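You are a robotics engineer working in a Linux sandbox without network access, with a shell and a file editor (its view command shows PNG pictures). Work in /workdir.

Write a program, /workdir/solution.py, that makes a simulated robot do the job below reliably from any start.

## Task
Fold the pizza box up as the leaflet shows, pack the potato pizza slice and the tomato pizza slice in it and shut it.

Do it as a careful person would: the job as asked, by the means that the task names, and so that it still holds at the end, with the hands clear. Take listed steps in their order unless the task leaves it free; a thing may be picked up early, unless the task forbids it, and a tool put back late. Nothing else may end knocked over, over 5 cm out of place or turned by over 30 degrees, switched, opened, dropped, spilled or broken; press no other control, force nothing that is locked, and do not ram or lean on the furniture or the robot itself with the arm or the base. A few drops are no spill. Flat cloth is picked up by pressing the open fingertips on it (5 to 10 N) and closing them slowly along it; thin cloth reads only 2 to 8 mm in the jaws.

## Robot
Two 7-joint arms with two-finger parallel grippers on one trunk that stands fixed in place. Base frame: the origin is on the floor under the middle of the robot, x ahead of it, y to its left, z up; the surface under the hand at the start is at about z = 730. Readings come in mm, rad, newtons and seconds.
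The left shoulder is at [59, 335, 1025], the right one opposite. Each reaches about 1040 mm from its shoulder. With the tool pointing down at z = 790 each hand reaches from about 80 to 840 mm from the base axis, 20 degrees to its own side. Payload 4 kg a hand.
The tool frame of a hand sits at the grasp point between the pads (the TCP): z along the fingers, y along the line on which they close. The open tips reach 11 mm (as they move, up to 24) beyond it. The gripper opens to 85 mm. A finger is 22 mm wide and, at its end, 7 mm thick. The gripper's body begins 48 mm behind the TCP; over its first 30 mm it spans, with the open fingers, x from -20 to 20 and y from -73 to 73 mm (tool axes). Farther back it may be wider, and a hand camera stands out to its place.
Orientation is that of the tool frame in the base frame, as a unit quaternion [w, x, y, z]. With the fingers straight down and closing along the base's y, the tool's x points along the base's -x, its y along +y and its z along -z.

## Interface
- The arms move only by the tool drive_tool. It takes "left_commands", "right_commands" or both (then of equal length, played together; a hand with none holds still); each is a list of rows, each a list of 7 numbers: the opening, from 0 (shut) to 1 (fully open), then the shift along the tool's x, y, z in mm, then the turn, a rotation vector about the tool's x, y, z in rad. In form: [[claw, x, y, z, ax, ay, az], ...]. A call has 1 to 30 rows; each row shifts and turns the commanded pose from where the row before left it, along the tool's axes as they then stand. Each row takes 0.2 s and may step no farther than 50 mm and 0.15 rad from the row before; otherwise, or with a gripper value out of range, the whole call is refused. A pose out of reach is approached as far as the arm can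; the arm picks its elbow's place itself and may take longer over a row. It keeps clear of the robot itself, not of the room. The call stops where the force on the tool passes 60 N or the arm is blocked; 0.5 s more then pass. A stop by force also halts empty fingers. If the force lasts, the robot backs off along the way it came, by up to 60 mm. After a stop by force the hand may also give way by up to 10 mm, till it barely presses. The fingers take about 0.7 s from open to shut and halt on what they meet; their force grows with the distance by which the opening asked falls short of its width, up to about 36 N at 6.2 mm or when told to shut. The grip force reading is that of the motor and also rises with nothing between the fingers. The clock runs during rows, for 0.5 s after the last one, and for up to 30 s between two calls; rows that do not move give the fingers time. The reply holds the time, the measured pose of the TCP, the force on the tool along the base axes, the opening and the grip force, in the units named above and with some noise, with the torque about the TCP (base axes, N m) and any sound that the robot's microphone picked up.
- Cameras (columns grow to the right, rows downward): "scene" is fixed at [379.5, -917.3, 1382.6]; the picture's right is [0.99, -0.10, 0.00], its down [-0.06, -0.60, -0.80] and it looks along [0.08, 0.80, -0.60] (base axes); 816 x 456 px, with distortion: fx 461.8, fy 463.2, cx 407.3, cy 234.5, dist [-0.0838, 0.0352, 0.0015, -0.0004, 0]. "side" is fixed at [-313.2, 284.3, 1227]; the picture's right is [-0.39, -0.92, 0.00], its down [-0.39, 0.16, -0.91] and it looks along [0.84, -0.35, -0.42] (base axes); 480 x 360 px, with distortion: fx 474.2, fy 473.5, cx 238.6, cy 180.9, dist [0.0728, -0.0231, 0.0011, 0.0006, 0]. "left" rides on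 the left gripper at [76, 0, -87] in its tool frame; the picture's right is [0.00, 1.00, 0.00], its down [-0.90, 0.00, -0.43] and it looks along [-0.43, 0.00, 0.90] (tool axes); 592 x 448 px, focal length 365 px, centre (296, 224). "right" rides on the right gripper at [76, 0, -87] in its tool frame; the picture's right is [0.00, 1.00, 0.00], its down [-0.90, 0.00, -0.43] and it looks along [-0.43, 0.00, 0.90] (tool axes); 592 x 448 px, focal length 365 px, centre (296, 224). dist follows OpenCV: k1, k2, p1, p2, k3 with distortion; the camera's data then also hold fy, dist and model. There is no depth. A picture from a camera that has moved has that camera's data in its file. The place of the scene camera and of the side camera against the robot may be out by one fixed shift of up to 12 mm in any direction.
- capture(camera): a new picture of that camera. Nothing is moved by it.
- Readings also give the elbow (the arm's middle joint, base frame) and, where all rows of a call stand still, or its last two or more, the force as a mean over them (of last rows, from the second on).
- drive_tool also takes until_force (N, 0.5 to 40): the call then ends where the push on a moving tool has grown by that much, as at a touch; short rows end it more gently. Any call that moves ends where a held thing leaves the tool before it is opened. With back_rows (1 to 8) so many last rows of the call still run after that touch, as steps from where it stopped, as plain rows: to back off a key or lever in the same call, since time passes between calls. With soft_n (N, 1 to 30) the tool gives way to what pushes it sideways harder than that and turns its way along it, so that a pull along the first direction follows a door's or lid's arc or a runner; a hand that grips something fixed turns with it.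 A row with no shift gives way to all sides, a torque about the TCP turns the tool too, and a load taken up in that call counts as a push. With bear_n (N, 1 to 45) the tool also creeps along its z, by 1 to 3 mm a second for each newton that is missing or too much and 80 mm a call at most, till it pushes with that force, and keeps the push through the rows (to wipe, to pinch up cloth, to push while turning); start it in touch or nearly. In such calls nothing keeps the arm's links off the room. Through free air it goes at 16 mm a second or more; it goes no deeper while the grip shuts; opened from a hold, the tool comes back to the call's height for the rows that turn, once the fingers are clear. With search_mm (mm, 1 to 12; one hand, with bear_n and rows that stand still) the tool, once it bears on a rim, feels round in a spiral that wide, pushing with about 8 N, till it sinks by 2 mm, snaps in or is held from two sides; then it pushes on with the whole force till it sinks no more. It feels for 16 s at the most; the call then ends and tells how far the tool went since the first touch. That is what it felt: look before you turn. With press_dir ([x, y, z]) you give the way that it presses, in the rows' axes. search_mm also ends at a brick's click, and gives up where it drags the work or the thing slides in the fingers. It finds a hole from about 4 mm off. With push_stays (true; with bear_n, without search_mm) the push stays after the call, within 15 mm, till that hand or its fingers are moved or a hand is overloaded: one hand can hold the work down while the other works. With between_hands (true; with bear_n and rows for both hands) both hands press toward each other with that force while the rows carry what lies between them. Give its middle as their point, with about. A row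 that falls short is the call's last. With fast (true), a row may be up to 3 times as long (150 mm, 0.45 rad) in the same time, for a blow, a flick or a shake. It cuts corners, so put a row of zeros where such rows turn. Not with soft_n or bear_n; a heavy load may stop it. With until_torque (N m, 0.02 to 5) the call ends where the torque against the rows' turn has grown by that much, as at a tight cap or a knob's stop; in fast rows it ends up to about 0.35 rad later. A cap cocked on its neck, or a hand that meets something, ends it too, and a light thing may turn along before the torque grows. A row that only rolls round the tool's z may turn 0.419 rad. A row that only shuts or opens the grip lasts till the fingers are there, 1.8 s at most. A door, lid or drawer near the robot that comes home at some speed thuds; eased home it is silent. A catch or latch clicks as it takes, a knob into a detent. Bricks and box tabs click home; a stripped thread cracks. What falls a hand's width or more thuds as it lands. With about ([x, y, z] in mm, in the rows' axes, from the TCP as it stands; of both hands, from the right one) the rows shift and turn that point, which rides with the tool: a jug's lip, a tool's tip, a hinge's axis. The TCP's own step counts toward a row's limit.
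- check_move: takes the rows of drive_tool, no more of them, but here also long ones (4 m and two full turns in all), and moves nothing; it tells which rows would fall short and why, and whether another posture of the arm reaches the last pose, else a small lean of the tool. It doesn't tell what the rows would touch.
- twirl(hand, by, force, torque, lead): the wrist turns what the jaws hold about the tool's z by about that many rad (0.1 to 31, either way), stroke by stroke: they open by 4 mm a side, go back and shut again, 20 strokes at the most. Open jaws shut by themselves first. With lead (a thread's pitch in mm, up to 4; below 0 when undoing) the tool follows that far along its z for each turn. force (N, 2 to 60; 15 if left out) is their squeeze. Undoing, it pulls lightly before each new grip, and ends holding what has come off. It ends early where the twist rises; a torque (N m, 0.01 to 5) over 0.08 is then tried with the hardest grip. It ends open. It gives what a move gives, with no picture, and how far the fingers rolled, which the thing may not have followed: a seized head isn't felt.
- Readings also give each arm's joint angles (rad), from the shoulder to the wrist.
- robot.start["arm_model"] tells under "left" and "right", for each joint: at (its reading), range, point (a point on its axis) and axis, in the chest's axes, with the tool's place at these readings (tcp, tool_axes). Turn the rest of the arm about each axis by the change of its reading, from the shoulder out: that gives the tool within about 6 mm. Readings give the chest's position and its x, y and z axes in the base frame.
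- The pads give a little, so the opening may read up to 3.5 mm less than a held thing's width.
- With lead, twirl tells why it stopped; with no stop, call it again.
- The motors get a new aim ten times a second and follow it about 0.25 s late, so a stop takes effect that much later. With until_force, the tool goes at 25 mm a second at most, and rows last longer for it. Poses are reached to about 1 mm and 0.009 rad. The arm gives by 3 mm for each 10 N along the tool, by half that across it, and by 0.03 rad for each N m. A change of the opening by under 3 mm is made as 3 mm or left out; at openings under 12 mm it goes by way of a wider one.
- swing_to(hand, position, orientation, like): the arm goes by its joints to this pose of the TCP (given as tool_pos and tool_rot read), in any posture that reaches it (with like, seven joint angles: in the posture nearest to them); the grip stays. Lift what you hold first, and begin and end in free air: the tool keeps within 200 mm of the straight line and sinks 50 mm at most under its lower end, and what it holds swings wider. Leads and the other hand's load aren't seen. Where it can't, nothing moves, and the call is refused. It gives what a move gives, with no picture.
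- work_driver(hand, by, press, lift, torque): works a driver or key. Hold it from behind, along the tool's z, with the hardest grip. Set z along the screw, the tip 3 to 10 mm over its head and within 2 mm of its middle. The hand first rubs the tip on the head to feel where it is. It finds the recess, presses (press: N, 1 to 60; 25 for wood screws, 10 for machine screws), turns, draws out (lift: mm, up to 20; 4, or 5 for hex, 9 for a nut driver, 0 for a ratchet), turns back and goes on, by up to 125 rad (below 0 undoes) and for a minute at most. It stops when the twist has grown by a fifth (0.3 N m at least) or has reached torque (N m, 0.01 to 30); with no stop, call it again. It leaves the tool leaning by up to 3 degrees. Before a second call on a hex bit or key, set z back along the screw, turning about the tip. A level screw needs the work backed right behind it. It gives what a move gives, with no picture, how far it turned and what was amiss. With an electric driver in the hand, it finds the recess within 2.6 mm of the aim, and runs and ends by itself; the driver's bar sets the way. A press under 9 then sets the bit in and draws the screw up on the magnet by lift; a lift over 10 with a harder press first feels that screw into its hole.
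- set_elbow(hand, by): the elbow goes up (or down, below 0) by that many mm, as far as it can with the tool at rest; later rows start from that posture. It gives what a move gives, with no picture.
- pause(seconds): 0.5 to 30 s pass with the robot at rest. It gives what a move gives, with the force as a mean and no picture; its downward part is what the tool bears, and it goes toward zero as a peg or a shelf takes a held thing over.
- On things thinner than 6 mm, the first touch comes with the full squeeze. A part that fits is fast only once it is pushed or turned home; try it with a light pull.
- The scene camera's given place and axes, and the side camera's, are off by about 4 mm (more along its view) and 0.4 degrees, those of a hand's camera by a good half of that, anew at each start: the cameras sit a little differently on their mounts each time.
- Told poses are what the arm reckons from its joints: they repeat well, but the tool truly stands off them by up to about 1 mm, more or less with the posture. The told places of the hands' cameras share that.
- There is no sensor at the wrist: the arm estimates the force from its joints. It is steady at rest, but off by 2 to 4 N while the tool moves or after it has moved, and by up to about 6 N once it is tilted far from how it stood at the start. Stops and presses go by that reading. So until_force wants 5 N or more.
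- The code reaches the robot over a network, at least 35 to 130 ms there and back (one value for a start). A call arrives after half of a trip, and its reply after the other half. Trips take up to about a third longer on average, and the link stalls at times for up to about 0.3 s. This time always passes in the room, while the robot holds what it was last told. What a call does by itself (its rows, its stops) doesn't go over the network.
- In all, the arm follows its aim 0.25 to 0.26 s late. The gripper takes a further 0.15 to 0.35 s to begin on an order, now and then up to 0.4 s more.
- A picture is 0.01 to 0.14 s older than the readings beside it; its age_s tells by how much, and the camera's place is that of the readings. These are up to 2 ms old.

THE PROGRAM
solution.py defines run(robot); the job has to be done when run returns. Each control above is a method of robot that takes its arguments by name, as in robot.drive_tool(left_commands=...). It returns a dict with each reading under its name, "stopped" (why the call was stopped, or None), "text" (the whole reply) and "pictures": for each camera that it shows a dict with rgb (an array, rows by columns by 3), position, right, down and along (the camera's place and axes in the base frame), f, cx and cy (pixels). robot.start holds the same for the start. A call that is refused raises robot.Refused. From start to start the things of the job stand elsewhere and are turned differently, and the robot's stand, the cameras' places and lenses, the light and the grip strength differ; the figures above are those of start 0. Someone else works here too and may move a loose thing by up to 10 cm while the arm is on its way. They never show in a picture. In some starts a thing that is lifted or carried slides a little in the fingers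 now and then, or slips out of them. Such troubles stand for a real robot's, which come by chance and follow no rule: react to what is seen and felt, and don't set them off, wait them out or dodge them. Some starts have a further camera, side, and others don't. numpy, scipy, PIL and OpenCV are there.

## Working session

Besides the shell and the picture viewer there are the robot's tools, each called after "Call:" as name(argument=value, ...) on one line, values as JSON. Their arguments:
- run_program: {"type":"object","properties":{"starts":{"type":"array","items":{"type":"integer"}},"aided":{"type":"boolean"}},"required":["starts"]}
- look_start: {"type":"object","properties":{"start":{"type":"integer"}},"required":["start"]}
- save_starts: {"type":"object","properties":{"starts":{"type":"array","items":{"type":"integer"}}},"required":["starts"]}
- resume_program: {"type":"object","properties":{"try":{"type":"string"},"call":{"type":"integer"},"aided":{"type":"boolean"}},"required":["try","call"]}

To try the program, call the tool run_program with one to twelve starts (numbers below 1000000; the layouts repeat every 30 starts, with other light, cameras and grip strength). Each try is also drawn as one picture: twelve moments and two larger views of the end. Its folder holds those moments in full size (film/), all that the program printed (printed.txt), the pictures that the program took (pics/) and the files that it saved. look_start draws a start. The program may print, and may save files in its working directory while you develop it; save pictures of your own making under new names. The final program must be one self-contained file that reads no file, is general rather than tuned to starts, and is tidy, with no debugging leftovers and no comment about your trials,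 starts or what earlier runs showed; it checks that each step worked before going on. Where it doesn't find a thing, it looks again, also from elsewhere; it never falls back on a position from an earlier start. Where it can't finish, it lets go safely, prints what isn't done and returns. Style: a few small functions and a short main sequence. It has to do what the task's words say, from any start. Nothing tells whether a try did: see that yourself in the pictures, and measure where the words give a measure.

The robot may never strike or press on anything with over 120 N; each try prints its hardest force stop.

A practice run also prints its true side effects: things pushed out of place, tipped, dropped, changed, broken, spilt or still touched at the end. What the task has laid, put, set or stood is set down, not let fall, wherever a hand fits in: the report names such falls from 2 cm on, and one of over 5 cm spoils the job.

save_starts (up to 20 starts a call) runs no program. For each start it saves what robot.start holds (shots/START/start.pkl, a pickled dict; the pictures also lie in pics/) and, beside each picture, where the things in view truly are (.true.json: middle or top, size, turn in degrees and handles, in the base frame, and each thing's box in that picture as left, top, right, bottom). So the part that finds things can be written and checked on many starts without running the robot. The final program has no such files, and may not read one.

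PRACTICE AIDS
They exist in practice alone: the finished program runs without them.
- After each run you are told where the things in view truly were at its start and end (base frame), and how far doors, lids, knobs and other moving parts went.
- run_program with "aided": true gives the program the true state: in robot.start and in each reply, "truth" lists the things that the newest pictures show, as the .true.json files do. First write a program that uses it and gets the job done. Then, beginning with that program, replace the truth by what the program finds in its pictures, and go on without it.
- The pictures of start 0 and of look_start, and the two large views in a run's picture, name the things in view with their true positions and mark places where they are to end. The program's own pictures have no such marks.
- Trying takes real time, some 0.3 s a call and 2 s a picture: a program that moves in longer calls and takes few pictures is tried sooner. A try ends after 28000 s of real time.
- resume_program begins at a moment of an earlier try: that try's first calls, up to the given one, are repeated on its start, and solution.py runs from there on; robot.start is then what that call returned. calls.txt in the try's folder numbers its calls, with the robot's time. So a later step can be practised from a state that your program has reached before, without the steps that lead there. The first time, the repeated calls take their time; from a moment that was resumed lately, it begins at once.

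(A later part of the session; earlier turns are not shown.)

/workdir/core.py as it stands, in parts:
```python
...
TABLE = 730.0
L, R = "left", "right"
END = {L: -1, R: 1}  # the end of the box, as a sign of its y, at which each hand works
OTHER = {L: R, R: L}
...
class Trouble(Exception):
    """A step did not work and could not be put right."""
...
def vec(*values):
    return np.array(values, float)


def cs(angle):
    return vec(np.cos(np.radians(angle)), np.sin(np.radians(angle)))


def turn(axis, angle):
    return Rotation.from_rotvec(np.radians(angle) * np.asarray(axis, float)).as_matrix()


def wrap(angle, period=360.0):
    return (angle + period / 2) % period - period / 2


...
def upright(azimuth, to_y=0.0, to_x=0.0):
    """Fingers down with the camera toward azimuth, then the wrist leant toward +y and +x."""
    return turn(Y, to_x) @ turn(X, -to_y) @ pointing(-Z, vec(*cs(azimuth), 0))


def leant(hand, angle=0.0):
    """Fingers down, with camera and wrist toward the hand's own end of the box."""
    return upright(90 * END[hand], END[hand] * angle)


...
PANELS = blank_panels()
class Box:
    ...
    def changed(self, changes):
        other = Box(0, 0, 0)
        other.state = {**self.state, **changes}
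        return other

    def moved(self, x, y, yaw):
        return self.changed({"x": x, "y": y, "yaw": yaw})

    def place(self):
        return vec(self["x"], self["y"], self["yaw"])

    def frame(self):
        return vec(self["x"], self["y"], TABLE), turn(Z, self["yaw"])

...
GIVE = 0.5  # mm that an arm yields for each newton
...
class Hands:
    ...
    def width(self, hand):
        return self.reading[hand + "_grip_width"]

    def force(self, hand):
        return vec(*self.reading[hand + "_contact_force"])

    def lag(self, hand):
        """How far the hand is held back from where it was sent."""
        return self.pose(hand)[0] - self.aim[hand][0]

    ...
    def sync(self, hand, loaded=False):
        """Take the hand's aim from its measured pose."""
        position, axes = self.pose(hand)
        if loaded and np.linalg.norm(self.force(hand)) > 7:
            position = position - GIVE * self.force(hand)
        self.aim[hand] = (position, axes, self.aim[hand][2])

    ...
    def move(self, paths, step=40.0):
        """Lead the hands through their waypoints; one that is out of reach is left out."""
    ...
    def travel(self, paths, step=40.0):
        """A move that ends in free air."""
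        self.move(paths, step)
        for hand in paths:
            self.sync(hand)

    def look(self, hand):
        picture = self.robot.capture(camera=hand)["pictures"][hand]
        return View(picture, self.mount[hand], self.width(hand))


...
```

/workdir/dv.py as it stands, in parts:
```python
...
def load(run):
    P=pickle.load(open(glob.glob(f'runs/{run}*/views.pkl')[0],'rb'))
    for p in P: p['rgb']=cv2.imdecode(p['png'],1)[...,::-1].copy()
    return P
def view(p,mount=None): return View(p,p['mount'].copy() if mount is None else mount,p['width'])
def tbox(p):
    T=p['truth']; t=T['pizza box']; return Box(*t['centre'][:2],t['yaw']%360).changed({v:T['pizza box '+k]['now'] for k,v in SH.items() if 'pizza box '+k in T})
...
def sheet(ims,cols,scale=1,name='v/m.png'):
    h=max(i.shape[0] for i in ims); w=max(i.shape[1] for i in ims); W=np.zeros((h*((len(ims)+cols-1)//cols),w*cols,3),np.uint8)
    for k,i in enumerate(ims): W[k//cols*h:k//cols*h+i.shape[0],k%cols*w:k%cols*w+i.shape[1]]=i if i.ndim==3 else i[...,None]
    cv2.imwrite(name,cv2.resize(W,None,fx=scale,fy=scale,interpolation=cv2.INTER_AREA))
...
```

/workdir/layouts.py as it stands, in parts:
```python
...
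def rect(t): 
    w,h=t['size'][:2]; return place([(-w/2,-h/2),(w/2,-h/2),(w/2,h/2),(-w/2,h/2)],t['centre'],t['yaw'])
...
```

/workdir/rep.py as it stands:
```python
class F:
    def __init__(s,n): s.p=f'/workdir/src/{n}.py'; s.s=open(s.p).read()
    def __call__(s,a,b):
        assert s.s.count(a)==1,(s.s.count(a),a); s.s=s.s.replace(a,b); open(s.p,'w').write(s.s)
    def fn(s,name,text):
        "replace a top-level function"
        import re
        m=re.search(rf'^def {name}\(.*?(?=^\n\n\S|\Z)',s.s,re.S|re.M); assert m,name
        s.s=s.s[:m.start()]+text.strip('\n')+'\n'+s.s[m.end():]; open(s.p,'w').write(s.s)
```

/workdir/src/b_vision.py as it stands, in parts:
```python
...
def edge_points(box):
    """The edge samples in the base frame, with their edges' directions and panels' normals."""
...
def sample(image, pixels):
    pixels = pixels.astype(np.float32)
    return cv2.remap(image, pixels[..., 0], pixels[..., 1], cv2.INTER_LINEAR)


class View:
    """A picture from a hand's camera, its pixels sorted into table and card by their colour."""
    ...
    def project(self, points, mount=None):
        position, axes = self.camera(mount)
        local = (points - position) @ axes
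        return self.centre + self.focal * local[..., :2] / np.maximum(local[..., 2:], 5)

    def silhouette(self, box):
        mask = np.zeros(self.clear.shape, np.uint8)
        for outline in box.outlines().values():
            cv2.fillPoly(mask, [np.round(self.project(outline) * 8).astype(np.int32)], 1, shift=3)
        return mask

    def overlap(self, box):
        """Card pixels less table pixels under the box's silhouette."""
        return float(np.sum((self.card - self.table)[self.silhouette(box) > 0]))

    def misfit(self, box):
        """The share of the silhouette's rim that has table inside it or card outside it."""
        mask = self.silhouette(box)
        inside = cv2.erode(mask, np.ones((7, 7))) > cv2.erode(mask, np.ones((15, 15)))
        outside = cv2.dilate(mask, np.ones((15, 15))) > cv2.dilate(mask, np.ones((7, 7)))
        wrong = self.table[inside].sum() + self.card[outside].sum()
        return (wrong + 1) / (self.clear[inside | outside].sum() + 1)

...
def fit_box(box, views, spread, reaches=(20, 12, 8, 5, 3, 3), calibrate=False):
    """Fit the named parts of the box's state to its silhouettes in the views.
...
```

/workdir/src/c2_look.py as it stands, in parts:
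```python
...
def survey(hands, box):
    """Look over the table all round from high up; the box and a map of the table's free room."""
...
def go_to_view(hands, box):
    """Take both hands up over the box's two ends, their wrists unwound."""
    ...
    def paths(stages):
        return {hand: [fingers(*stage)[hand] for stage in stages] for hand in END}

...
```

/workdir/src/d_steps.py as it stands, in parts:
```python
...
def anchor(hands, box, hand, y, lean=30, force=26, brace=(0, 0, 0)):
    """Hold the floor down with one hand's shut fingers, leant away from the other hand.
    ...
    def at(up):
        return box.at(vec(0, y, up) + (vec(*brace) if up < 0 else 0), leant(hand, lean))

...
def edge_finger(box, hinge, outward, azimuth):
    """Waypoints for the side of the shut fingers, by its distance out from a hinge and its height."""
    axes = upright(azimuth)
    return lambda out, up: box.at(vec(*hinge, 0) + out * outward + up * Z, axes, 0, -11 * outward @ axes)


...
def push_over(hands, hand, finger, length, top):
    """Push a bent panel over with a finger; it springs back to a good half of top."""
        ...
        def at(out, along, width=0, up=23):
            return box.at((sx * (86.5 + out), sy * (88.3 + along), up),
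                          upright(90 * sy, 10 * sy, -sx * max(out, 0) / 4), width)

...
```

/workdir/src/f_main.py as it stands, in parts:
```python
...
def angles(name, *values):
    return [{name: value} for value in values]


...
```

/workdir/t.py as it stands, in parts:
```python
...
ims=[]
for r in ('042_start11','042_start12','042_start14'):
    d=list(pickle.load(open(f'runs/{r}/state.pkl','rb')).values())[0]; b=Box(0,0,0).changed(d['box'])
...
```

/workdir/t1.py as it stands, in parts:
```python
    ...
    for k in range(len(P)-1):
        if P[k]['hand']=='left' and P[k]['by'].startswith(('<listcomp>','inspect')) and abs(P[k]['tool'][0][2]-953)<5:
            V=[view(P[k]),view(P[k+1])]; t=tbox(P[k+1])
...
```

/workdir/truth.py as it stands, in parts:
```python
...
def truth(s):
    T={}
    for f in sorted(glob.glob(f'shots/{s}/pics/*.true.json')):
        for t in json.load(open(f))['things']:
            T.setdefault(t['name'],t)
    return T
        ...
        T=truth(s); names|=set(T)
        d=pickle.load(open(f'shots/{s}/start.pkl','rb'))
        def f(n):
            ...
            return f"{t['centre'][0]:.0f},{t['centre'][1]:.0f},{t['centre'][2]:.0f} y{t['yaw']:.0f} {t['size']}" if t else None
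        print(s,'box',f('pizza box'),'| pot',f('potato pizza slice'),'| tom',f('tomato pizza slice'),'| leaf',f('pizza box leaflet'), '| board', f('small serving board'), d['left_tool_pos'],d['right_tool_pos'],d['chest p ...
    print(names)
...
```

View /workdir/v/m.png

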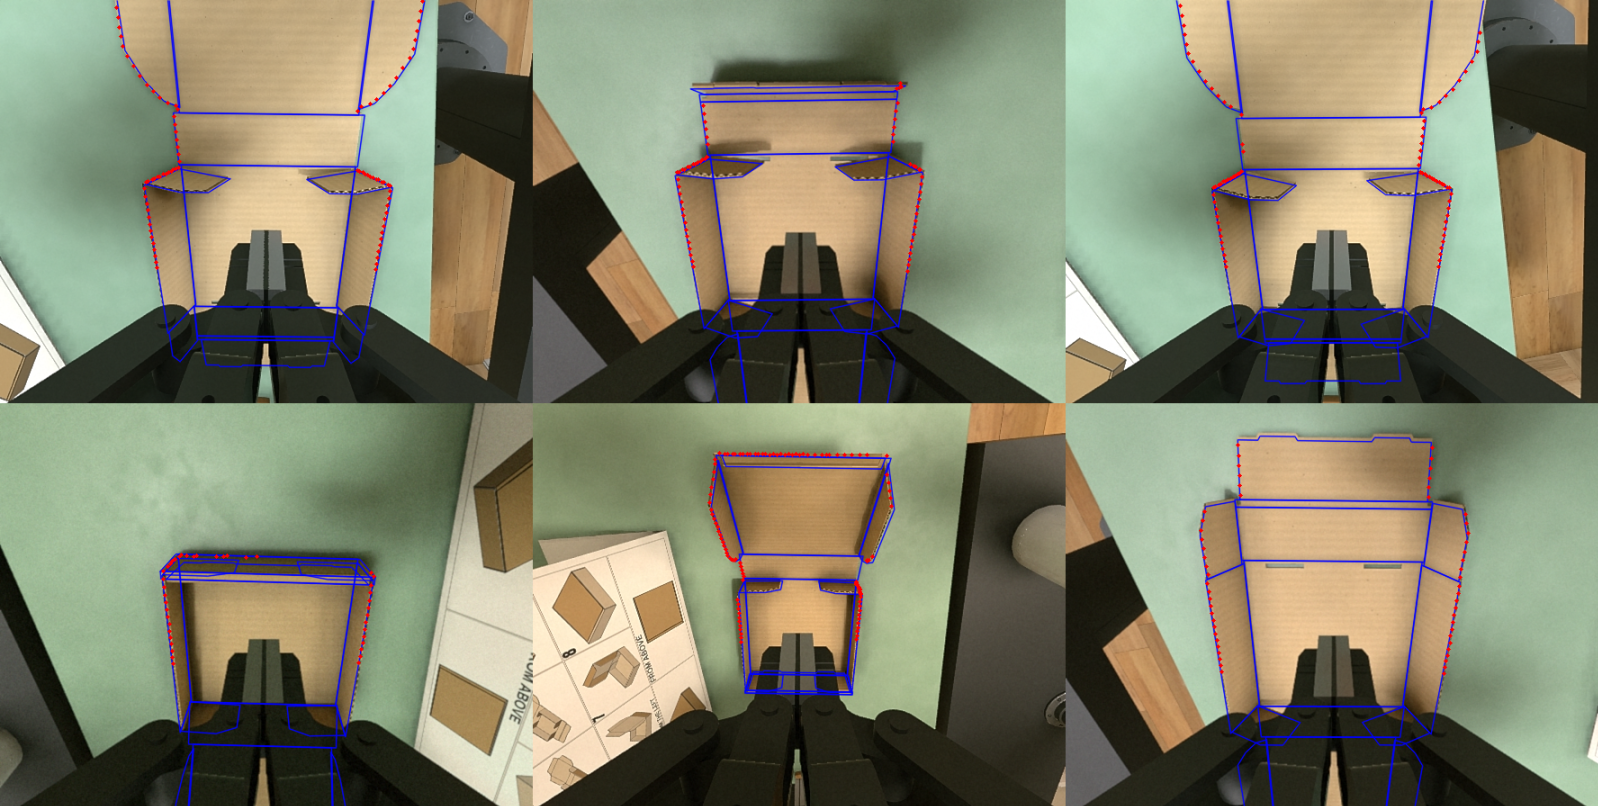

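```bash
cd /workdir; cat > t2.py <<'E'
from dv import *
import json
for s in (3,11,20,25):
    T={t['name']:t for t in json.load(open(glob.glob(f'shots/{s}/pics/*scene*.true.json')[0]))} if 0 else None
for run in sys.argv[1:]:
    P=load(run); o=[]
    for k,p in enumerate(P):
        if p['by'] in('inspect','calibrate') and 'pizza box' in p['truth']:
            t=tbox(p)
            if t['front']>5 or t['back']>5: continue
            v=view(p,P[-1]['mount'] if P[-1]['hand']==p['hand'] else P[-2]['mount']); b,n=fit_box(t,[v],{'x':6,'y':6,'yaw':3})
            d=t.frame()[1].T@(b.frame()[0]-t.frame()[0]); o.append(f"{p['by'][0]}{p['hand'][0].upper()}{d[0]:.1f},{d[1]:.1f}"+('*' if t['inner']>5 else ''))
    print(run,*o); print('   mounts',P[-2]['mount'].round(2),P[-1]['mount'].round(2))
    T=P[-1]['truth']; print('  ',[(k[10:],T[k].get('size')) for k in ('pizza box','pizza box lid','pizza box inner wall','pizza box front wall') if k in T])
E
python3 t2.py 047_start11 047_start25 047_start3 047_start20 044_start12
```

```text
047_start11 iL-0.9,-2.2 iR-0.4,1.0 iL-1.4,-2.8 iR-0.7,0.4 iL-0.7,-1.9 iR0.2,0.8 cL-0.6,-2.3 cR0.4,2.2 cL-0.3,-1.9 cR-0.1,1.5 cL-0.3,-2.2 cR-0.0,0.8 iL-1.4,-2.3 iR-0.5,0.3 iL-0.9,-2.6 iR-0.3,-0.2 iL-1.0,-2.9 iR-1.0,1.0 iL-0.9,-2.3 iR-0.6,1.7 iL-0.6,-2.0 iR-0.3,1.6 iL-0.8,-2.2 iR-0.6,1.5 iL-0.5,-2.0* iR-0.5,1.5*
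   mounts [-0.3  0.2  1.9  0.1 -0.1  0.3] [ 0.1  1.1  0.5  0.  -0.1  0. ]
   [('', [173.0, 183.0, 3.0]), ('lid', None), ('inner wall', None), ('front wall', None)]
047_start25 iL0.2,-0.2 iR-0.6,0.7 cL0.3,-0.2 cR0.2,0.5 cL0.3,-0.3 cR-0.1,0.4 cL0.1,-0.2 cR-0.0,1.0 iL-0.2,-0.2 iR-0.4,0.5 iL-0.6,-0.4 iR-0.6,0.1 iL-0.1,0.6 iR-0.2,1.8 iL-0.4,0.2 iR-0.5,1.8 iL-0.9,1.4* iR-0.7,1.8*
   mounts [ 1.1 -0.3  3.8  0.1 -0.  -0.5] [ 1.2  0.4  2.5 -0.  -0.1 -0.3]
   [('', [173.0, 183.0, 3.0]), ('lid', None), ('inner wall', None), ('front wall', None)]
047_start3 iL-0.2,-0.8 iR-0.6,-1.6 iL0.1,-1.2 iR-0.7,-1.6 iL0.5,-0.8 iR-0.4,-1.9 cL-0.1,-0.5 cR-0.3,-1.4 cL-0.0,-0.6 cR-0.2,-1.3 cL0.2,-0.7 cR-0.1,-1.6 iL0.6,-1.0 iR-0.3,-2.0 iL0.1,-1.1 iR-0.6,-1.8 iL0.2,-0.7 iR-0.5,-1.8 iL-0.4,-0.8 iR-0.7,-1.7 iL-0.1,-0.9 iR-1.0,-0.8 iL-0.0,-0.6 iR-0.1,-0.6 iL0.2,0.5* iR0.1,-0.4*
   mounts [-2.  -0.9 -0.9  0.1  0.1 -0.3] [ 2.   0.9  1.5  0.1  0.3 -0.1]
   [('', [173.0, 183.0, 3.0]), ('lid', None), ('inner wall', None), ('front wall', None)]
047_start20 cL0.5,-0.5 cR0.2,-0.2 cL0.3,-0.6 cR0.3,-0.3 cL0.2,-0.5 cR0.1,0.1 iL0.2,-0.7 iR0.4,0.3 iL0.3,-0.5 iR0.2,-0.1 iL0.7,-1.2 iR0.5,-0.8 iL-0.0,-1.0 iR-0.0,-0.6
   mounts [ 1.9 -0.1 -2.7 -0.   0.  -0.1] [-0.5 -0.4  1.1  0.2  0.1 -0.1]
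   [('', [173.0, 183.0, 3.0]), ('lid', None), ('inner wall', None), ('front wall', None)]
044_start12 iL0.3,-0.2 iR0.2,-1.4 iL0.4,-0.6 iR0.3,-1.5 cL0.3,-0.5 cR0.3,-1.5 cL0.2,-0.6 cR0.2,-1.1 cL0.4,-0.7 cR0.4,-1.4 iL-0.4,-0.9 iR-0.6,-1.8 iL-0.4,-0.4 iR-0.6,-1.3 iL0.4,-0.7 iR0.1,-2.3 iL0.3,-0.9 iR-0.1,-1.1 iL-0.2,-0.6 iR-0.1,-0.8 iL-0.3,-0.2 iR-0.3,-0.9 iL0.3,0.2* iR0.1,-0.6*
   mounts [-0.4 -1.8  3.   0.1  0.  -0.1] [ 0.1 -0.4  3.1 -0.2 -0.  -0.1]
   [('', [173.0, 183.0, 3.0]), ('lid', None), ('inner wall', None), ('front wall', None)]
```

```bash
cd /workdir; python3 - <<'E'
from rep import F
v=F('b_vision')
v('''        self.bright = rgb[..., 1]
''','''        slope = np.hypot(*np.gradient(np.log(rgb[..., 1])))
        self.contrast = cv2.dilate(np.minimum(slope / 0.06, 1) * self.clear, np.ones((3, 3)))
''')
v('''        mount = self.mount if mount is None else mount
        return self.position + self.axes @ mount[:3], self.axes @ turn(mount[3:], 1)
''','''        """The camera's place and axes; mount holds its own shift and turn and its arm's offset."""
        mount = self.mount if mount is None else mount
        return (self.position + self.axes @ mount[:3] + vec(*mount[6:], 0),
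                self.axes @ turn(mount[3:6], 1))
''')
v('''    def overlap(self, box):
        """Card pixels less table pixels under the box's silhouette."""
        return float(np.sum((self.card - self.table)[self.silhouette(box) > 0]))
''','''    def score(self, box):
        """Card less table under the box's silhouette, and a bonus for edges that lie on contrasts."""
        return (np.sum((self.card - self.table)[self.silhouette(box) > 0])
                + 25 * sample(self.contrast, self.project(edge_points(box)[0])[None]).sum())
''')
v('''    scale = vec(*spread.values(), *[2.3, 2.3, 2.3, 0.25, 0.25, 0.25] * len(mounts))
    prior = vec(*[box[key] for key in keys], *[0] * 6 * len(mounts))''','''    scale = vec(*spread.values(), *[2.3, 2.3, 2.3, 0.25, 0.25, 0.25, 1.2, 1.2] * len(mounts))
    prior = vec(*[box[key] for key in keys], *[0] * 8 * len(mounts))''')
v("reshape(-1, 6)","reshape(-1, 8)")
v('''CELL = 4.0
''','''def best_fit(box, views, guesses):
    """Fit the box from each guess at its folds and keep the fit that explains the views best."""
    def fitted(guess):
        trial = box.changed(guess)
        folds = {name: 6 for name in PANELS if trial[name] or name in guess}
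        return fit_box(trial, views, {"x": 6, "y": 6, "yaw": 3, **folds})[0]

    return max(map(fitted, guesses), key=lambda trial: sum(view.score(trial) for view in views))


CELL = 4.0
''')
m=F('c_motion')
m("np.zeros(6) for","np.zeros(8) for")
m('''        return vec(*self.reading[hand + "_tool_pos"]), Rotation.from_quat([x, y, z, w]).as_matrix()''','''        return (vec(*self.reading[hand + "_tool_pos"]) + vec(*self.mount[hand][6:], 0),
                Rotation.from_quat([x, y, z, w]).as_matrix())''')
c=F('c2_look')
c.fn('inspect','''
def inspect(hands, box, guesses=({},)):
    """Look at the box and fit its place and folds; search the table if it is not there."""
    for limit in 0.06, 0.2:
        go_to_view(hands, box.changed(guesses[0]))
        views = [hands.look(hand) for hand in END]
        seen = best_fit(box, views, guesses)
        if np.mean([view.misfit(seen) for view in views]) < limit:
            return seen
        box = survey(hands, box)[0]
    raise Trouble("the box does not look as it should")
''')
c('''    return fit_box(box, views, {"x": 10, "y": 10, "yaw": 5}, calibrate=True)[0]''','''    box = fit_box(box, views, {"x": 10, "y": 10, "yaw": 5}, calibrate=True)[0]
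    for hand in END:
        hands.sync(hand)
    return box''')
c('''    hands.travel(paths([(target, 2), (target, 8), (target, 90)]))''','''    hands.move({hand: [(position - hands.lag(hand) * (1, 1, 0), axes, width)]
                for hand, (position, axes, width) in hands.aim.items()}, 5)
    hands.travel(paths([(target, 2), (target, 8), (target, 90)]))''')
c("cost += 0.3 * wrap(places[:, 2] - 180) ** 2","cost += 0.6 * wrap(places[:, 2] - 178) ** 2")
d=F('d_steps')
d.fn('pry','''
def pry(hands, hand, finger, length, force, angles):
    """Press the fingers on a flat panel's edge with this force and lift the edge by friction."""
    outward = finger(1, 0)[0] - finger(0, 0)[0]
    idle = hands.force(hand)
    preload = 0.6 * force
    hands.move({hand: [finger(length + 8, -1.5)] * 3 + [finger(length - preload, -1.5)]}, 4.5)
    hands.move({hand: [finger(length - preload, 2.5)]}, 2.5)
    preload += np.clip(GIVE * (force - (hands.force(hand) - idle) @ outward), -2, 0.25 * force)
    hands.move({hand: [finger(*((length - preload * min(1, 1.5 - angle / 60)) * cs(angle) + (0, 1)))
                       for angle in angles]}, 12)
''')
d.fn('lift_wall','''
def lift_wall(hands, hand, finger, length):
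    """Give a short flat panel a first bend, so that its edge stays off the table."""
    hands.travel({hand: [finger(length + 10, 80), finger(length + 10, 4)]})
    pry(hands, hand, finger, length, 17, (3, 3, *range(6, 34, 3), 38, 44, 50, 54))
    hands.travel({hand: [finger(length - 4, 28), finger(length + 14, 22)]}, 15)
''')
d.fn('raise_side','''
def raise_side(hands, box, sx):
    """Pry a side up in line with the anchoring hand, then push it over beside that hand."""
    hand = L if sx > 0 else R
    azimuths = (180,) if hand == L else (180, 270, 0)
    in_line, beside = (edge_finger(box, (sx * 86.5, y * END[hand]), sx * X, azimuths[-1])
                       for y in (-25, 25))
    anchor(hands, box, OTHER[hand], -25 * END[hand], 35, 32, 3.5 * sx * X)
    hands.travel({hand: [box.at((sx * 140, 25 * END[hand], 150), upright(azimuth))
                         for azimuth in azimuths]})
    if box["side", sx] < 9:
        lift_wall(hands, hand, in_line, 50)
    push_over(hands, hand, beside, 50, 148)
''')
d('''    hands.move({hand: [finger(length + 12, 1), finger(length + 1, 1)]
''','''    hands.travel({hand: [finger(length + 14, 22)]})
    hands.move({hand: [finger(length + 12, 1), finger(length + 1, 1)]
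''')
d('''    hands.travel({L: [finger(62, 80), finger(57, 4)]})
    if box["inner"] < 9:
        finger = lift_wall(hands, L, finger, 47.8)
''','''        lift_wall(hands, L, finger, 47.8)
''')
d("finger = pry(hands, R, finger, 215, 5, (0, 0.5, 1, 2, 4,","pry(hands, R, finger, 215, 7.5, (0.5, 1, 2, 4,")
d("return box.at((0, 96, up), leant(R), width)","return box.at((0, 90, up), leant(R), width)")
d("box.at((0, 96, 80), leant(R), 66)","box.at((0, 90, 80), leant(R), 66)")
f=F('f_main')
f('''for a in (42, 28, 14, 0) for b in (16, 6, 0, 26)])''','''for a, b in ((38, 16), (22, 16), (5, 12), (0, 0))])''')
f('''[{"flap": a, "back": b} for a in (59, 35, 0) for b in (32, 38)])''','''[{"flap": a, "back": b, "lid": 15} for a in (59, 30, -5) for b in (27, 38)])''')
f("76, 62, 45, 30, 15, 0)","73, 50, 30, 15, 0)")
f('''locked = {"front": 90, "top": 80, "inner": 100,''','''locked = {"front": 90, "top": 85, "inner": 95,''')
f('''[locked] + [{"front": a, "top": b} for a in (0, 25, 45, 65) for b in (0, 25)])''','''[locked] + [{"front": a, "top": b} for a in (8, 30, 52) for b in (0, 30)])''')
E
./build final; cat > t3.py <<'E'
from dv import *
import time
G={'side':lambda sx:angles(("side", sx), 73, 50, 30, 15, 0),'ear':lambda sy:[{('ear',1,sy):a,('ear',-1,sy):b} for a in (86,40,0) for b in (86,40,0)],'inner':lambda:angles("inner", 76, 50, 30, 14, 0),
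'front':lambda:[{"front": 90, "top": 85, "inner": 95, ("side", 1): 89, ("side", -1): 89}]+[{"front": a, "top": b} for a in (8, 30, 52) for b in (0, 30)],
'back':lambda:[{"back": a, "lid": b, "flap": 0} for a, b in ((38, 16), (22, 16), (5, 12), (0, 0))],'wing':lambda sx:angles(("wing", sx), 80, 60, 30, 0),'flap':lambda:[{"flap": a, "back": b, "lid": 15} for a in (59, 30, -5) for b in (27, 38)]}
for run in sys.argv[1:]:
    P=load(run); prev=None
    for p in P: p['mount']=np.r_[p['mount'],0,0][:8]
    C=[p for p in P if p['by']=='calibrate']; M={h:np.zeros(8) for h in END}
    b=fit_box(tbox(C[0]),[view(p,M[p['hand']]) for p in C],{'x':10,'y':10,'yaw':5},calibrate=True)[0]; print(run,M)
    k0=max(k for k,p in enumerate(P) if p['by']=='calibrate'); prev=tbox(C[0]); n=0
    for k in range(k0+1,len(P)-1):
        if P[k]['by']=='inspect' and P[k]['hand']=='left':
            t=tbox(P[k+1]); ch=max(PANELS,key=lambda q:abs(t[q]-prev[q]) if q!='top' else 0)
            if abs(t[ch]-prev[ch])<12: prev=t; b=b.moved(*t.place()); continue
            g=G[ch]() if isinstance(ch,str) else G[ch[0]](ch[-1])
            V=[view(p,M[p['hand']]) for p in P[k:k+2]]; t0=time.time()
            sc=sorted([(round(sum(v.score(f) for v in V)),round(f[ch])) for f in (best_fit(b,V,[q]) for q in g)])[::-1]; dt=time.time()-t0
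            b=best_fit(b,V,g); d=t.frame()[1].T@(b.frame()[0]-t.frame()[0]); prev=t
            print(' ',k,ch,f'{b[ch]:.0f}/{t[ch]:.0f} d{d[0]:.1f},{d[1]:.1f} {dt:.1f}s mis{np.mean([v.misfit(b) for v in V]):.3f}',[(s-sc[0][0],a) for s,a in sc[1:5]],[(q,round(b[q]),round(t[q])) for q in PANELS if abs(b[q]-t[q])>7.5])
E
python3 t3.py 047_start11 047_start25 047_start3
```

```text
968 core.py
047_start11 {'left': array([-0.4,  0.3,  1.8,  0.1, -0.1,  0.2, -0.7, -1.7]), 'right': array([ 0.4,  0.7,  0. ,  0. , -0.1, -0.2,  0.7,  1.7])}
  20 ('side', 1) 72/72 d-0.9,-0.6 0.6s mis0.000 [(-34, 72), (-74, 73), (-737, -31), (-797, -29)] []
  22 ('side', -1) 73/73 d-0.4,-0.9 0.6s mis0.001 [(-72, 74), (-620, -28), (-9602, 30), (-9613, 15)] []
  24 ('ear', -1, 1) 86/90 d-0.9,-0.9 1.0s mis0.001 [(-654, 40), (-835, 86), (-1519, 40), (-2872, 0)] []
  28 ('ear', -1, -1) 86/89 d-0.3,-0.0 0.8s mis0.001 [(-496, 41), (-870, 86), (-1339, 41), (-2761, 0)] [(('ear', -1, 1), 86, 94)]
  32 inner 77/76 d-0.3,0.1 0.4s mis0.001 [(-2657, 50), (-5800, 30), (-7061, 14), (-7114, 0)] [(('ear', -1, 1), 86, 94)]
  34 front 48/52 d-1.0,0.6 0.6s mis0.005 [(-225, 49), (-226, 52), (-950, 35), (-4850, 8)] [('top', 29, 1), (('ear', -1, 1), 86, 94)]
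  40 inner 76/120 d-107.5,-88.4 0.5s mis0.476 [(-23, 50), (-86, 30), (-100, 0), (-132, 14)] [('front', 48, 90), ('top', 29, 60), ('inner', 76, 120), (('side', 1), 74, 88), (('side', -1), 74, 88), (('ear', -1, 1), 86, 94)]
047_start25 {'left': array([ 1. , -0.4,  3.5,  0.1, -0.1, -0.3,  0.7, -0.6]), 'right': array([ 1. ,  0.8,  2.2,  0. , -0.1, -0. , -0.7,  0.6])}
  16 ('side', 1) 73/73 d-0.3,0.2 0.5s mis0.001 [(-25, -30), (-59, 74), (-9049, 30), (-9138, 15)] []
  18 ('side', -1) 73/73 d-0.4,-0.0 0.5s mis0.002 [(-56, 73), (-100, 74), (-412, -29), (-8981, 15)] []
  20 ('ear', 1, 1) 86/88 d-0.3,1.0 1.1s mis0.001 [(-549, 86), (-663, 40), (-1239, 40), (-2799, 86)] []
  22 ('ear', 1, -1) 86/87 d-0.3,0.8 1.2s mis0.000 [(-337, 86), (-810, 41), (-1159, 41), (-2130, 86)] []
  24 inner 79/78 d-1.0,1.4 0.7s mis0.001 [(-5698, 50), (-9638, 30), (-11096, 14), (-11108, 0)] []
  26 front 92/90 d-0.9,1.7 1.1s mis0.000 [(-5899, 55), (-6250, 51), (-11577, 30), (-12923, 30)] []
  28 back 37/38 d-0.4,1.4 0.6s mis0.000 [(-78, 35), (-18829, -9), (-21480, 3)] []
  30 ('wing', -1) 83/82 d-1.0,1.0 0.7s mis0.000 [(-122, 83), (-2062, 31), (-2080, 0)] []
  32 ('wing', 1) 81/82 d-0.5,1.0 0.6s mis0.000 [(-218, 82), (-2321, 30), (-2433, -1)] []
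  34 flap 59/59 d-1.1,1.4 1.0s mis0.000 [(-242, 48), (-1768, 2), (-9067, -5), (-11390, 30)] []
047_start3 {'left': array([-1.7, -0.8, -0.8,  0.1,  0. , -0.2,  0.6,  0.5]), 'right': array([ 2.4,  1. ,  1.6,  0.1,  0.2,  0.1, -0.6, -0.5])}
  22 ('side', 1) 73/73 d-0.6,-1.4 0.6s mis0.001 [(-12, 73), (-14, 73), (-311, -31), (-326, -31)] []
  26 ('side', -1) 74/73 d-0.5,-1.1 0.6s mis0.000 [(-29, 74), (-126, -28), (-9124, 30), (-9179, 15)] []
  28 ('ear', 1, 1) 86/88 d-0.8,-1.0 1.1s mis0.000 [(-587, 40), (-692, 86), (-1335, 40), (-2745, 0)] []
  30 ('ear', 1, -1) 86/88 d-0.1,-0.4 0.9s mis0.000 [(-362, 86), (-739, 40), (-1121, 40), (-2102, 86)] []
  32 inner 80/79 d-0.0,0.2 0.9s mis0.000 [(-6524, 50), (-10259, 30), (-11656, 14), (-11786, 0)] []
  34 front 90/89 d-0.9,0.4 1.0s mis0.000 [(-6556, 55), (-6867, 52), (-12037, 30), (-13345, 30)] []
  40 back 39/38 d-0.5,-0.5 0.6s mis0.020 [(-152, 37), (-21519, -7), (-24061, 4)] []
  42 ('wing', -1) 84/82 d-1.0,-0.3 0.6s mis0.023 [(-15, 83), (-2038, 29), (-2124, 2)] []
  44 ('wing', 1) 83/82 d-0.4,-0.0 0.6s mis0.000 [(-79, 82), (-654, 0), (-868, 31)] []
  46 flap 59/59 d-0.8,-0.3 0.9s mis0.000 [(-204, 47), (-2216, 1), (-7828, 29), (-8519, 59)] []
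```

```bash
cd /workdir; python3 - <<'E'
from rep import F
v=F('b_vision')
v('''    return max(map(fitted, guesses), key=lambda trial: sum(view.score(trial) for view in views))
''','''    def merit(trial):
        return edge_points(trial)[0][:, 2].min() > TABLE - 10, sum(view.score(trial) for view in views)

    return max(map(fitted, guesses), key=merit)
''')
from dv import *
ims=[cv2.imread(f'runs/039_start8/{n}.png') for n in ('board','c37','d-37')]
for r in ('047_start11','047_start3','047_start20','047_start25','044_start12','042_start14'):
    P=load(r)
    best=max([p for p in P if p['by'] in('survey','<listcomp>')][:8],key=lambda p:sum('slice' in k for k in p['truth'])*0+ -np.linalg.norm(View(p,np.zeros(8),0).project(vec(*p['truth'].get('small serving board',P[-1]['truth']['small serving board'])['centre']))-(296,130)))
    ims.append(best['rgb'][...,::-1])
sheet(ims,3,0.9)
E
cat layouts.py | head -20
```

```text
import numpy as np, cv2, pickle
from truth import truth
OUT=np.array([(-83,-199),(83,-199),(88.5,-148),(136.5,-147),(136.5,147),(95,152),(124,195),(124,292),(82,309),(66,357),(-66,357),(-82,309),(-124,292),(-124,195),(-95,152),(-136.5,147),(-136.5,-147),(-88.5,-148)])
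def place(P,c,yaw):
    a=np.radians(yaw); return np.array(P)@np.array([[np.cos(a),np.sin(a)],[-np.sin(a),np.cos(a)]])+c[:2]
def rect(t): 
    w,h=t['size'][:2]; return place([(-w/2,-h/2),(w/2,-h/2),(w/2,h/2),(-w/2,h/2)],t['centre'],t['yaw'])
if __name__=='__main__':
    ims=[]; names=set()
    for s in range(30):
        T=truth(s); im=np.full((200,280,3),255,np.uint8); names|=set(T)
        px=lambda P: np.array([[140-p[1]/5,200-p[0]/5] for p in P]).round().astype(np.int32)
        cv2.line(im,*map(tuple,px([(240,-700),(240,700)])),(0,160,0))
        for y in (-335,335): cv2.circle(im,tuple(px([(60,y)])[0]),10,(0,0,0))
        b=T['pizza box']; cv2.fillPoly(im,[px(place(OUT,b['centre'],b['yaw']))],(120,170,210)); cv2.circle(im,tuple(px([b['centre']])[0]),2,(0,0,0))
        for n,t in T.items():
            if not n.startswith('pizza box') or 'leaflet' in n:
                cv2.polylines(im,[px(rect(t))],True,(0,0,200) if 'tomato' in n else (0,180,200) if 'potato' in n else (90,90,90))
        cv2.putText(im,str(s),(3,14),0,.5,(0,0,0)); cv2.rectangle(im,(0,0),(279,199),(200,200,200)); ims.append(im)
    cv2.imwrite('v/m.png',np.vstack([np.hstack(ims[i:i+6]) for i in range(0,30,6)])); print(names)
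```

View /workdir/v/m.png

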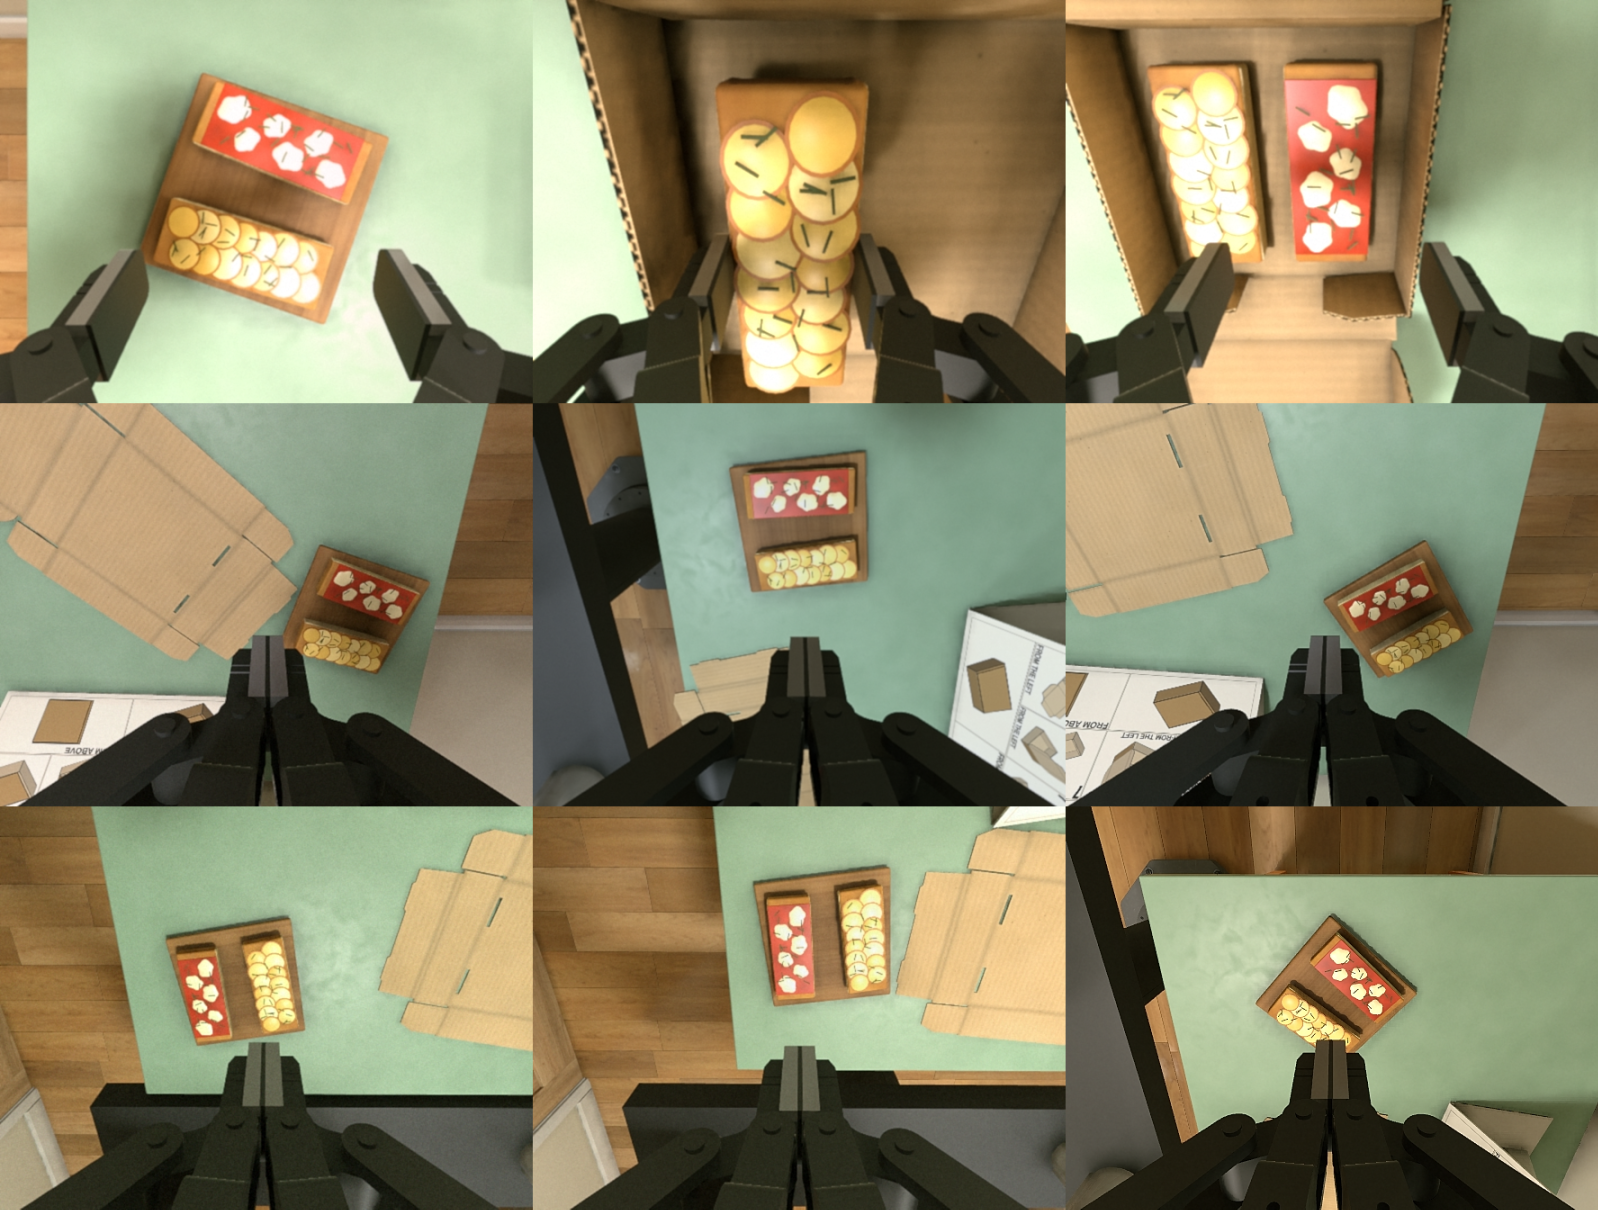

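```bash
cd /workdir; cat truth.py | head -20; cat > t4.py <<'E'
from dv import *
from truth import truth
def shots():
    for s in range(30):
        S=pickle.load(open(f'shots/{s}/start.pkl','rb')); T=truth(s)
        for h in END: yield s,h,S['pictures'][h],T,S[h+'_grip_width']
def grid(t,z,a=90,b=50,step=1.):
    u,v=np.mgrid[-b:b+.1:step,-a:a+.1:step]; R=turn(Z,t['yaw'])
    return vec(*t['centre'][:2],z)+np.dstack([u,v,0*u])@R.T
if __name__=='__main__':
    ims=[]
    for s,h,P,T,w in shots():
        v=View(P,np.zeros(8),w); t=T['potato pizza slice']; px=v.project(grid(t,766))
        if sample(v.clear.astype(np.float32),px).mean()>.9:
            row=[sample(P['rgb'],v.project(grid(T[n],766)))[...,::-1] for n in ('potato pizza slice','tomato pizza slice')]
            im=np.hstack(row).copy(); cv2.putText(im,str(s),(2,12),0,.4,(255,255,255)); ims.append(im)
    print(len(ims),T['potato pizza slice']); sheet(ims,4)
E
python3 t4.py
```

```text
import json,glob,pickle,numpy as np
def truth(s):
    T={}
    for f in sorted(glob.glob(f'shots/{s}/pics/*.true.json')):
        for t in json.load(open(f))['things']:
            T.setdefault(t['name'],t)
    return T
if __name__=='__main__':
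    names=set()
    for s in range(30):
        T=truth(s); names|=set(T)
        d=pickle.load(open(f'shots/{s}/start.pkl','rb'))
        def f(n):
            t=T.get(n)
            return f"{t['centre'][0]:.0f},{t['centre'][1]:.0f},{t['centre'][2]:.0f} y{t['yaw']:.0f} {t['size']}" if t else None
        print(s,'box',f('pizza box'),'| pot',f('potato pizza slice'),'| tom',f('tomato pizza slice'),'| leaf',f('pizza box leaflet'), '| board', f('small serving board'), d['left_tool_pos'],d['right_tool_pos'],d['chest position'])
    print(names)
    # box frame
    for s in (0,1,5):
        T=truth(s); b=T['pizza box']; c=np.array(b['centre']); a=np.radians(b['yaw'])
12 {'name': 'potato pizza slice', 'centre': [528.0, 131.0, 754.0], 'size': [52.0, 130.0, 24.0], 'yaw': 49.0, 'tilt': 0, 'foot_top_z': [742.0, 766.0], 'box': [159, 95, 285, 233]}
```

View /workdir/v/m.png

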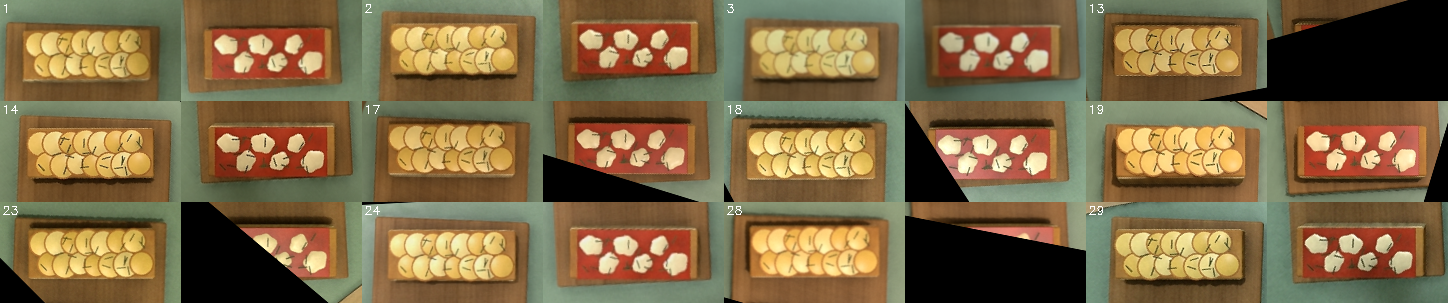

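```bash
cd /workdir; cat > t5.py <<'E'
from t4 import *
def sets():
    for s,h,P,T,w in shots(): yield f's{s}',View(P,np.zeros(8),w),P,T
    for r in ('047_start11','047_start3','047_start20','047_start25','044_start12','042_start14'):
        A=load(r)
        for p in A[:8]: yield r,View(p,np.zeros(8),0),p,A[7]['truth']
    for n in ('board',):
        d=pickle.load(open(f'runs/039_start8/{n}.pkl','rb')); P=d if 'rgb' in d else d[0] if isinstance(d,(list,tuple)) else d['pic']
        yield n,View(P,np.zeros(8),72),P,truth(8)
if __name__=='__main__':
  seen=set()
  for tag,v,P,T in sets():
    if 'potato pizza slice' not in T or tag in seen: continue
    px=v.project(grid(T['potato pizza slice'],765,52,19,2)); 
    if sample(v.clear.astype(np.float32),px).mean()<.98: continue
    seen.add(tag); o=tag.ljust(12)
    def st(px,q=(10,50,90)):
        r=sample(v.red,px)*.335; b=sample(v.blue,px); g=sample(P['rgb'][...,1].astype(np.float32),px)
        return 'r'+'/'.join(f'{x*100:.0f}' for x in np.percentile(r,q))+' b'+'/'.join(f'{x*100:.0f}' for x in np.percentile(b,q))+f' g{np.median(g):.0f} c{sample(v.contrast,px).mean():.2f}'
    m=dict(T['small serving board']); o+=' POT '+st(px)+' | BRD '+st(v.project(grid(m,742,50,6,2)),(50,))
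    px=v.project(grid(T['tomato pizza slice'],764,52,19,2))
    if sample(v.clear.astype(np.float32),px).mean()>.98: o+=' | TOM '+st(px,(10,70))
    px=v.project(grid(T['pizza box'],732,60,60,4))
    if sample(v.clear.astype(np.float32),px).mean()>.98: o+=' | CRD '+st(px,(50,))
    print(o)
E
python3 t5.py
```

```text
s1           POT r29/35/43 b-63/-44/-25 g174 c0.86 | BRD r49 b-39 g77 c0.39 | TOM r24/106 b-39/-7 g85 c0.84
s2           POT r28/34/39 b-53/-38/-23 g189 c0.83 | BRD r49 b-38 g76 c0.52 | TOM r25/111 b-45/-7 g92 c0.88
s3           POT r25/33/38 b-50/-37/-23 g184 c0.83 | BRD r49 b-35 g75 c0.29 | TOM r24/106 b-37/-8 g103 c0.84
s8           POT r29/34/42 b-58/-39/-22 g168 c0.74 | BRD r50 b-37 g73 c0.32 | TOM r25/110 b-47/-7 g93 c0.80
s13          POT r29/34/42 b-56/-40/-24 g166 c0.78 | BRD r49 b-36 g68 c0.42
s14          POT r26/33/42 b-54/-36/-20 g185 c0.79 | BRD r50 b-42 g73 c0.55 | TOM r24/119 b-52/-8 g57 c0.82
s17          POT r29/35/43 b-59/-41/-24 g167 c0.82 | BRD r49 b-38 g72 c0.50 | TOM r24/91 b-19/-4 g83 c0.70
s18          POT r27/34/42 b-57/-39/-23 g198 c0.81 | BRD r48 b-30 g86 c0.47 | TOM r21/80 b-12/-0 g122 c0.73
s19          POT r25/32/42 b-53/-38/-22 g199 c0.75 | BRD r48 b-33 g85 c0.35 | TOM r22/92 b-26/-5 g95 c0.72
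s23          POT r28/34/42 b-58/-39/-22 g186 c0.78 | BRD r48 b-33 g80 c0.43
s24          POT r19/30/39 b-49/-31/-17 g202 c0.83 | BRD r47 b-30 g87 c0.39 | TOM r20/105 b-32/-7 g95 c0.84
s28          POT r20/31/38 b-51/-32/-18 g197 c0.79 | BRD r46 b-26 g93 c0.28
s29          POT r28/34/42 b-54/-40/-25 g196 c0.80 | BRD r50 b-41 g76 c0.63
047_start11  POT r31/37/42 b-69/-53/-34 g132 c0.89 | BRD r55 b-63 g44 c0.76 | TOM r26/106 b-49/-11 g104 c0.92
047_start3   POT r21/30/37 b-45/-33/-20 g194 c0.84 | BRD r48 b-30 g82 c0.30 | TOM r21/99 b-27/-6 g116 c0.82
047_start20  POT r32/37/43 b-73/-56/-37 g130 c0.90 | BRD r55 b-64 g46 c0.69 | TOM r26/110 b-48/-12 g88 c0.87
047_start25  POT r14/24/34 b-43/-26/-11 g216 c0.85 | BRD r47 b-32 g91 c0.43 | TOM r15/101 b-38/-4 g125 c0.89
044_start12  POT r15/20/30 b-35/-23/-7 g238 c0.81 | BRD r46 b-27 g109 c0.35 | TOM r15/88 b-23/3 g135 c0.77
042_start14  POT r22/31/40 b-46/-33/-19 g201 c0.85 | BRD r48 b-36 g82 c0.59 | TOM r22/106 b-34/-6 g70 c0.84
```

```bash
cd /workdir; cat > t6.py <<'E'
from t4 import *
ims=[]
for n,w in (('board',72),('c37',46),('d37',72),('c-37',46),('d-37',72)):
    d=pickle.load(open(f'runs/039_start8/{n}.pkl','rb'))
    if n=='board': print(type(d), d.keys() if isinstance(d,dict) else len(d))
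    P=d if 'rgb' in d else [x for x in d.values() if isinstance(x,dict) and 'rgb' in x][0]
    v=View(P,np.zeros(8),w); rgb=cv2.GaussianBlur(P['rgb'].astype(np.float32),(0,0),.8)+1
    tom=v.red>2.1; yel=(v.red>.3)&(v.red<1.3)&(v.blue<-.17); 
    sat=(rgb[...,1]>235)&(rgb[...,0]>245)
    m=np.dstack([sat*200,yel*200,tom*255]).astype(np.uint8); m[v.table>0]=(60,60,60)
    ims+=[P['rgb'][...,::-1],m]
sheet(ims,4,0.66)
E
python3 t6.py; python3 - <<'E'
import numpy as np,cv2
from truth import truth
from layouts import rect
o=[]
for s in range(30):
    T=truth(s); lf=T.get('pizza box leaflet')
    if lf: o.append((s,round(min(-cv2.pointPolygonTest(rect(lf).astype(np.float32),tuple(map(float,T[n]['centre'][:2])),True) for n in ('potato pizza slice','tomato pizza slice'))),[round(x) for x in T['small serving board']['centre'][:2]]))
print(o,lf)
E
```

```text
<class 'dict'> dict_keys(['position', 'right', 'down', 'along', 'f', 'cx', 'cy', 'age_s', 'rgb'])Traceback (most recent call last):
  File "<stdin>", line 7, in <module>
KeyError: 'small serving board'
```

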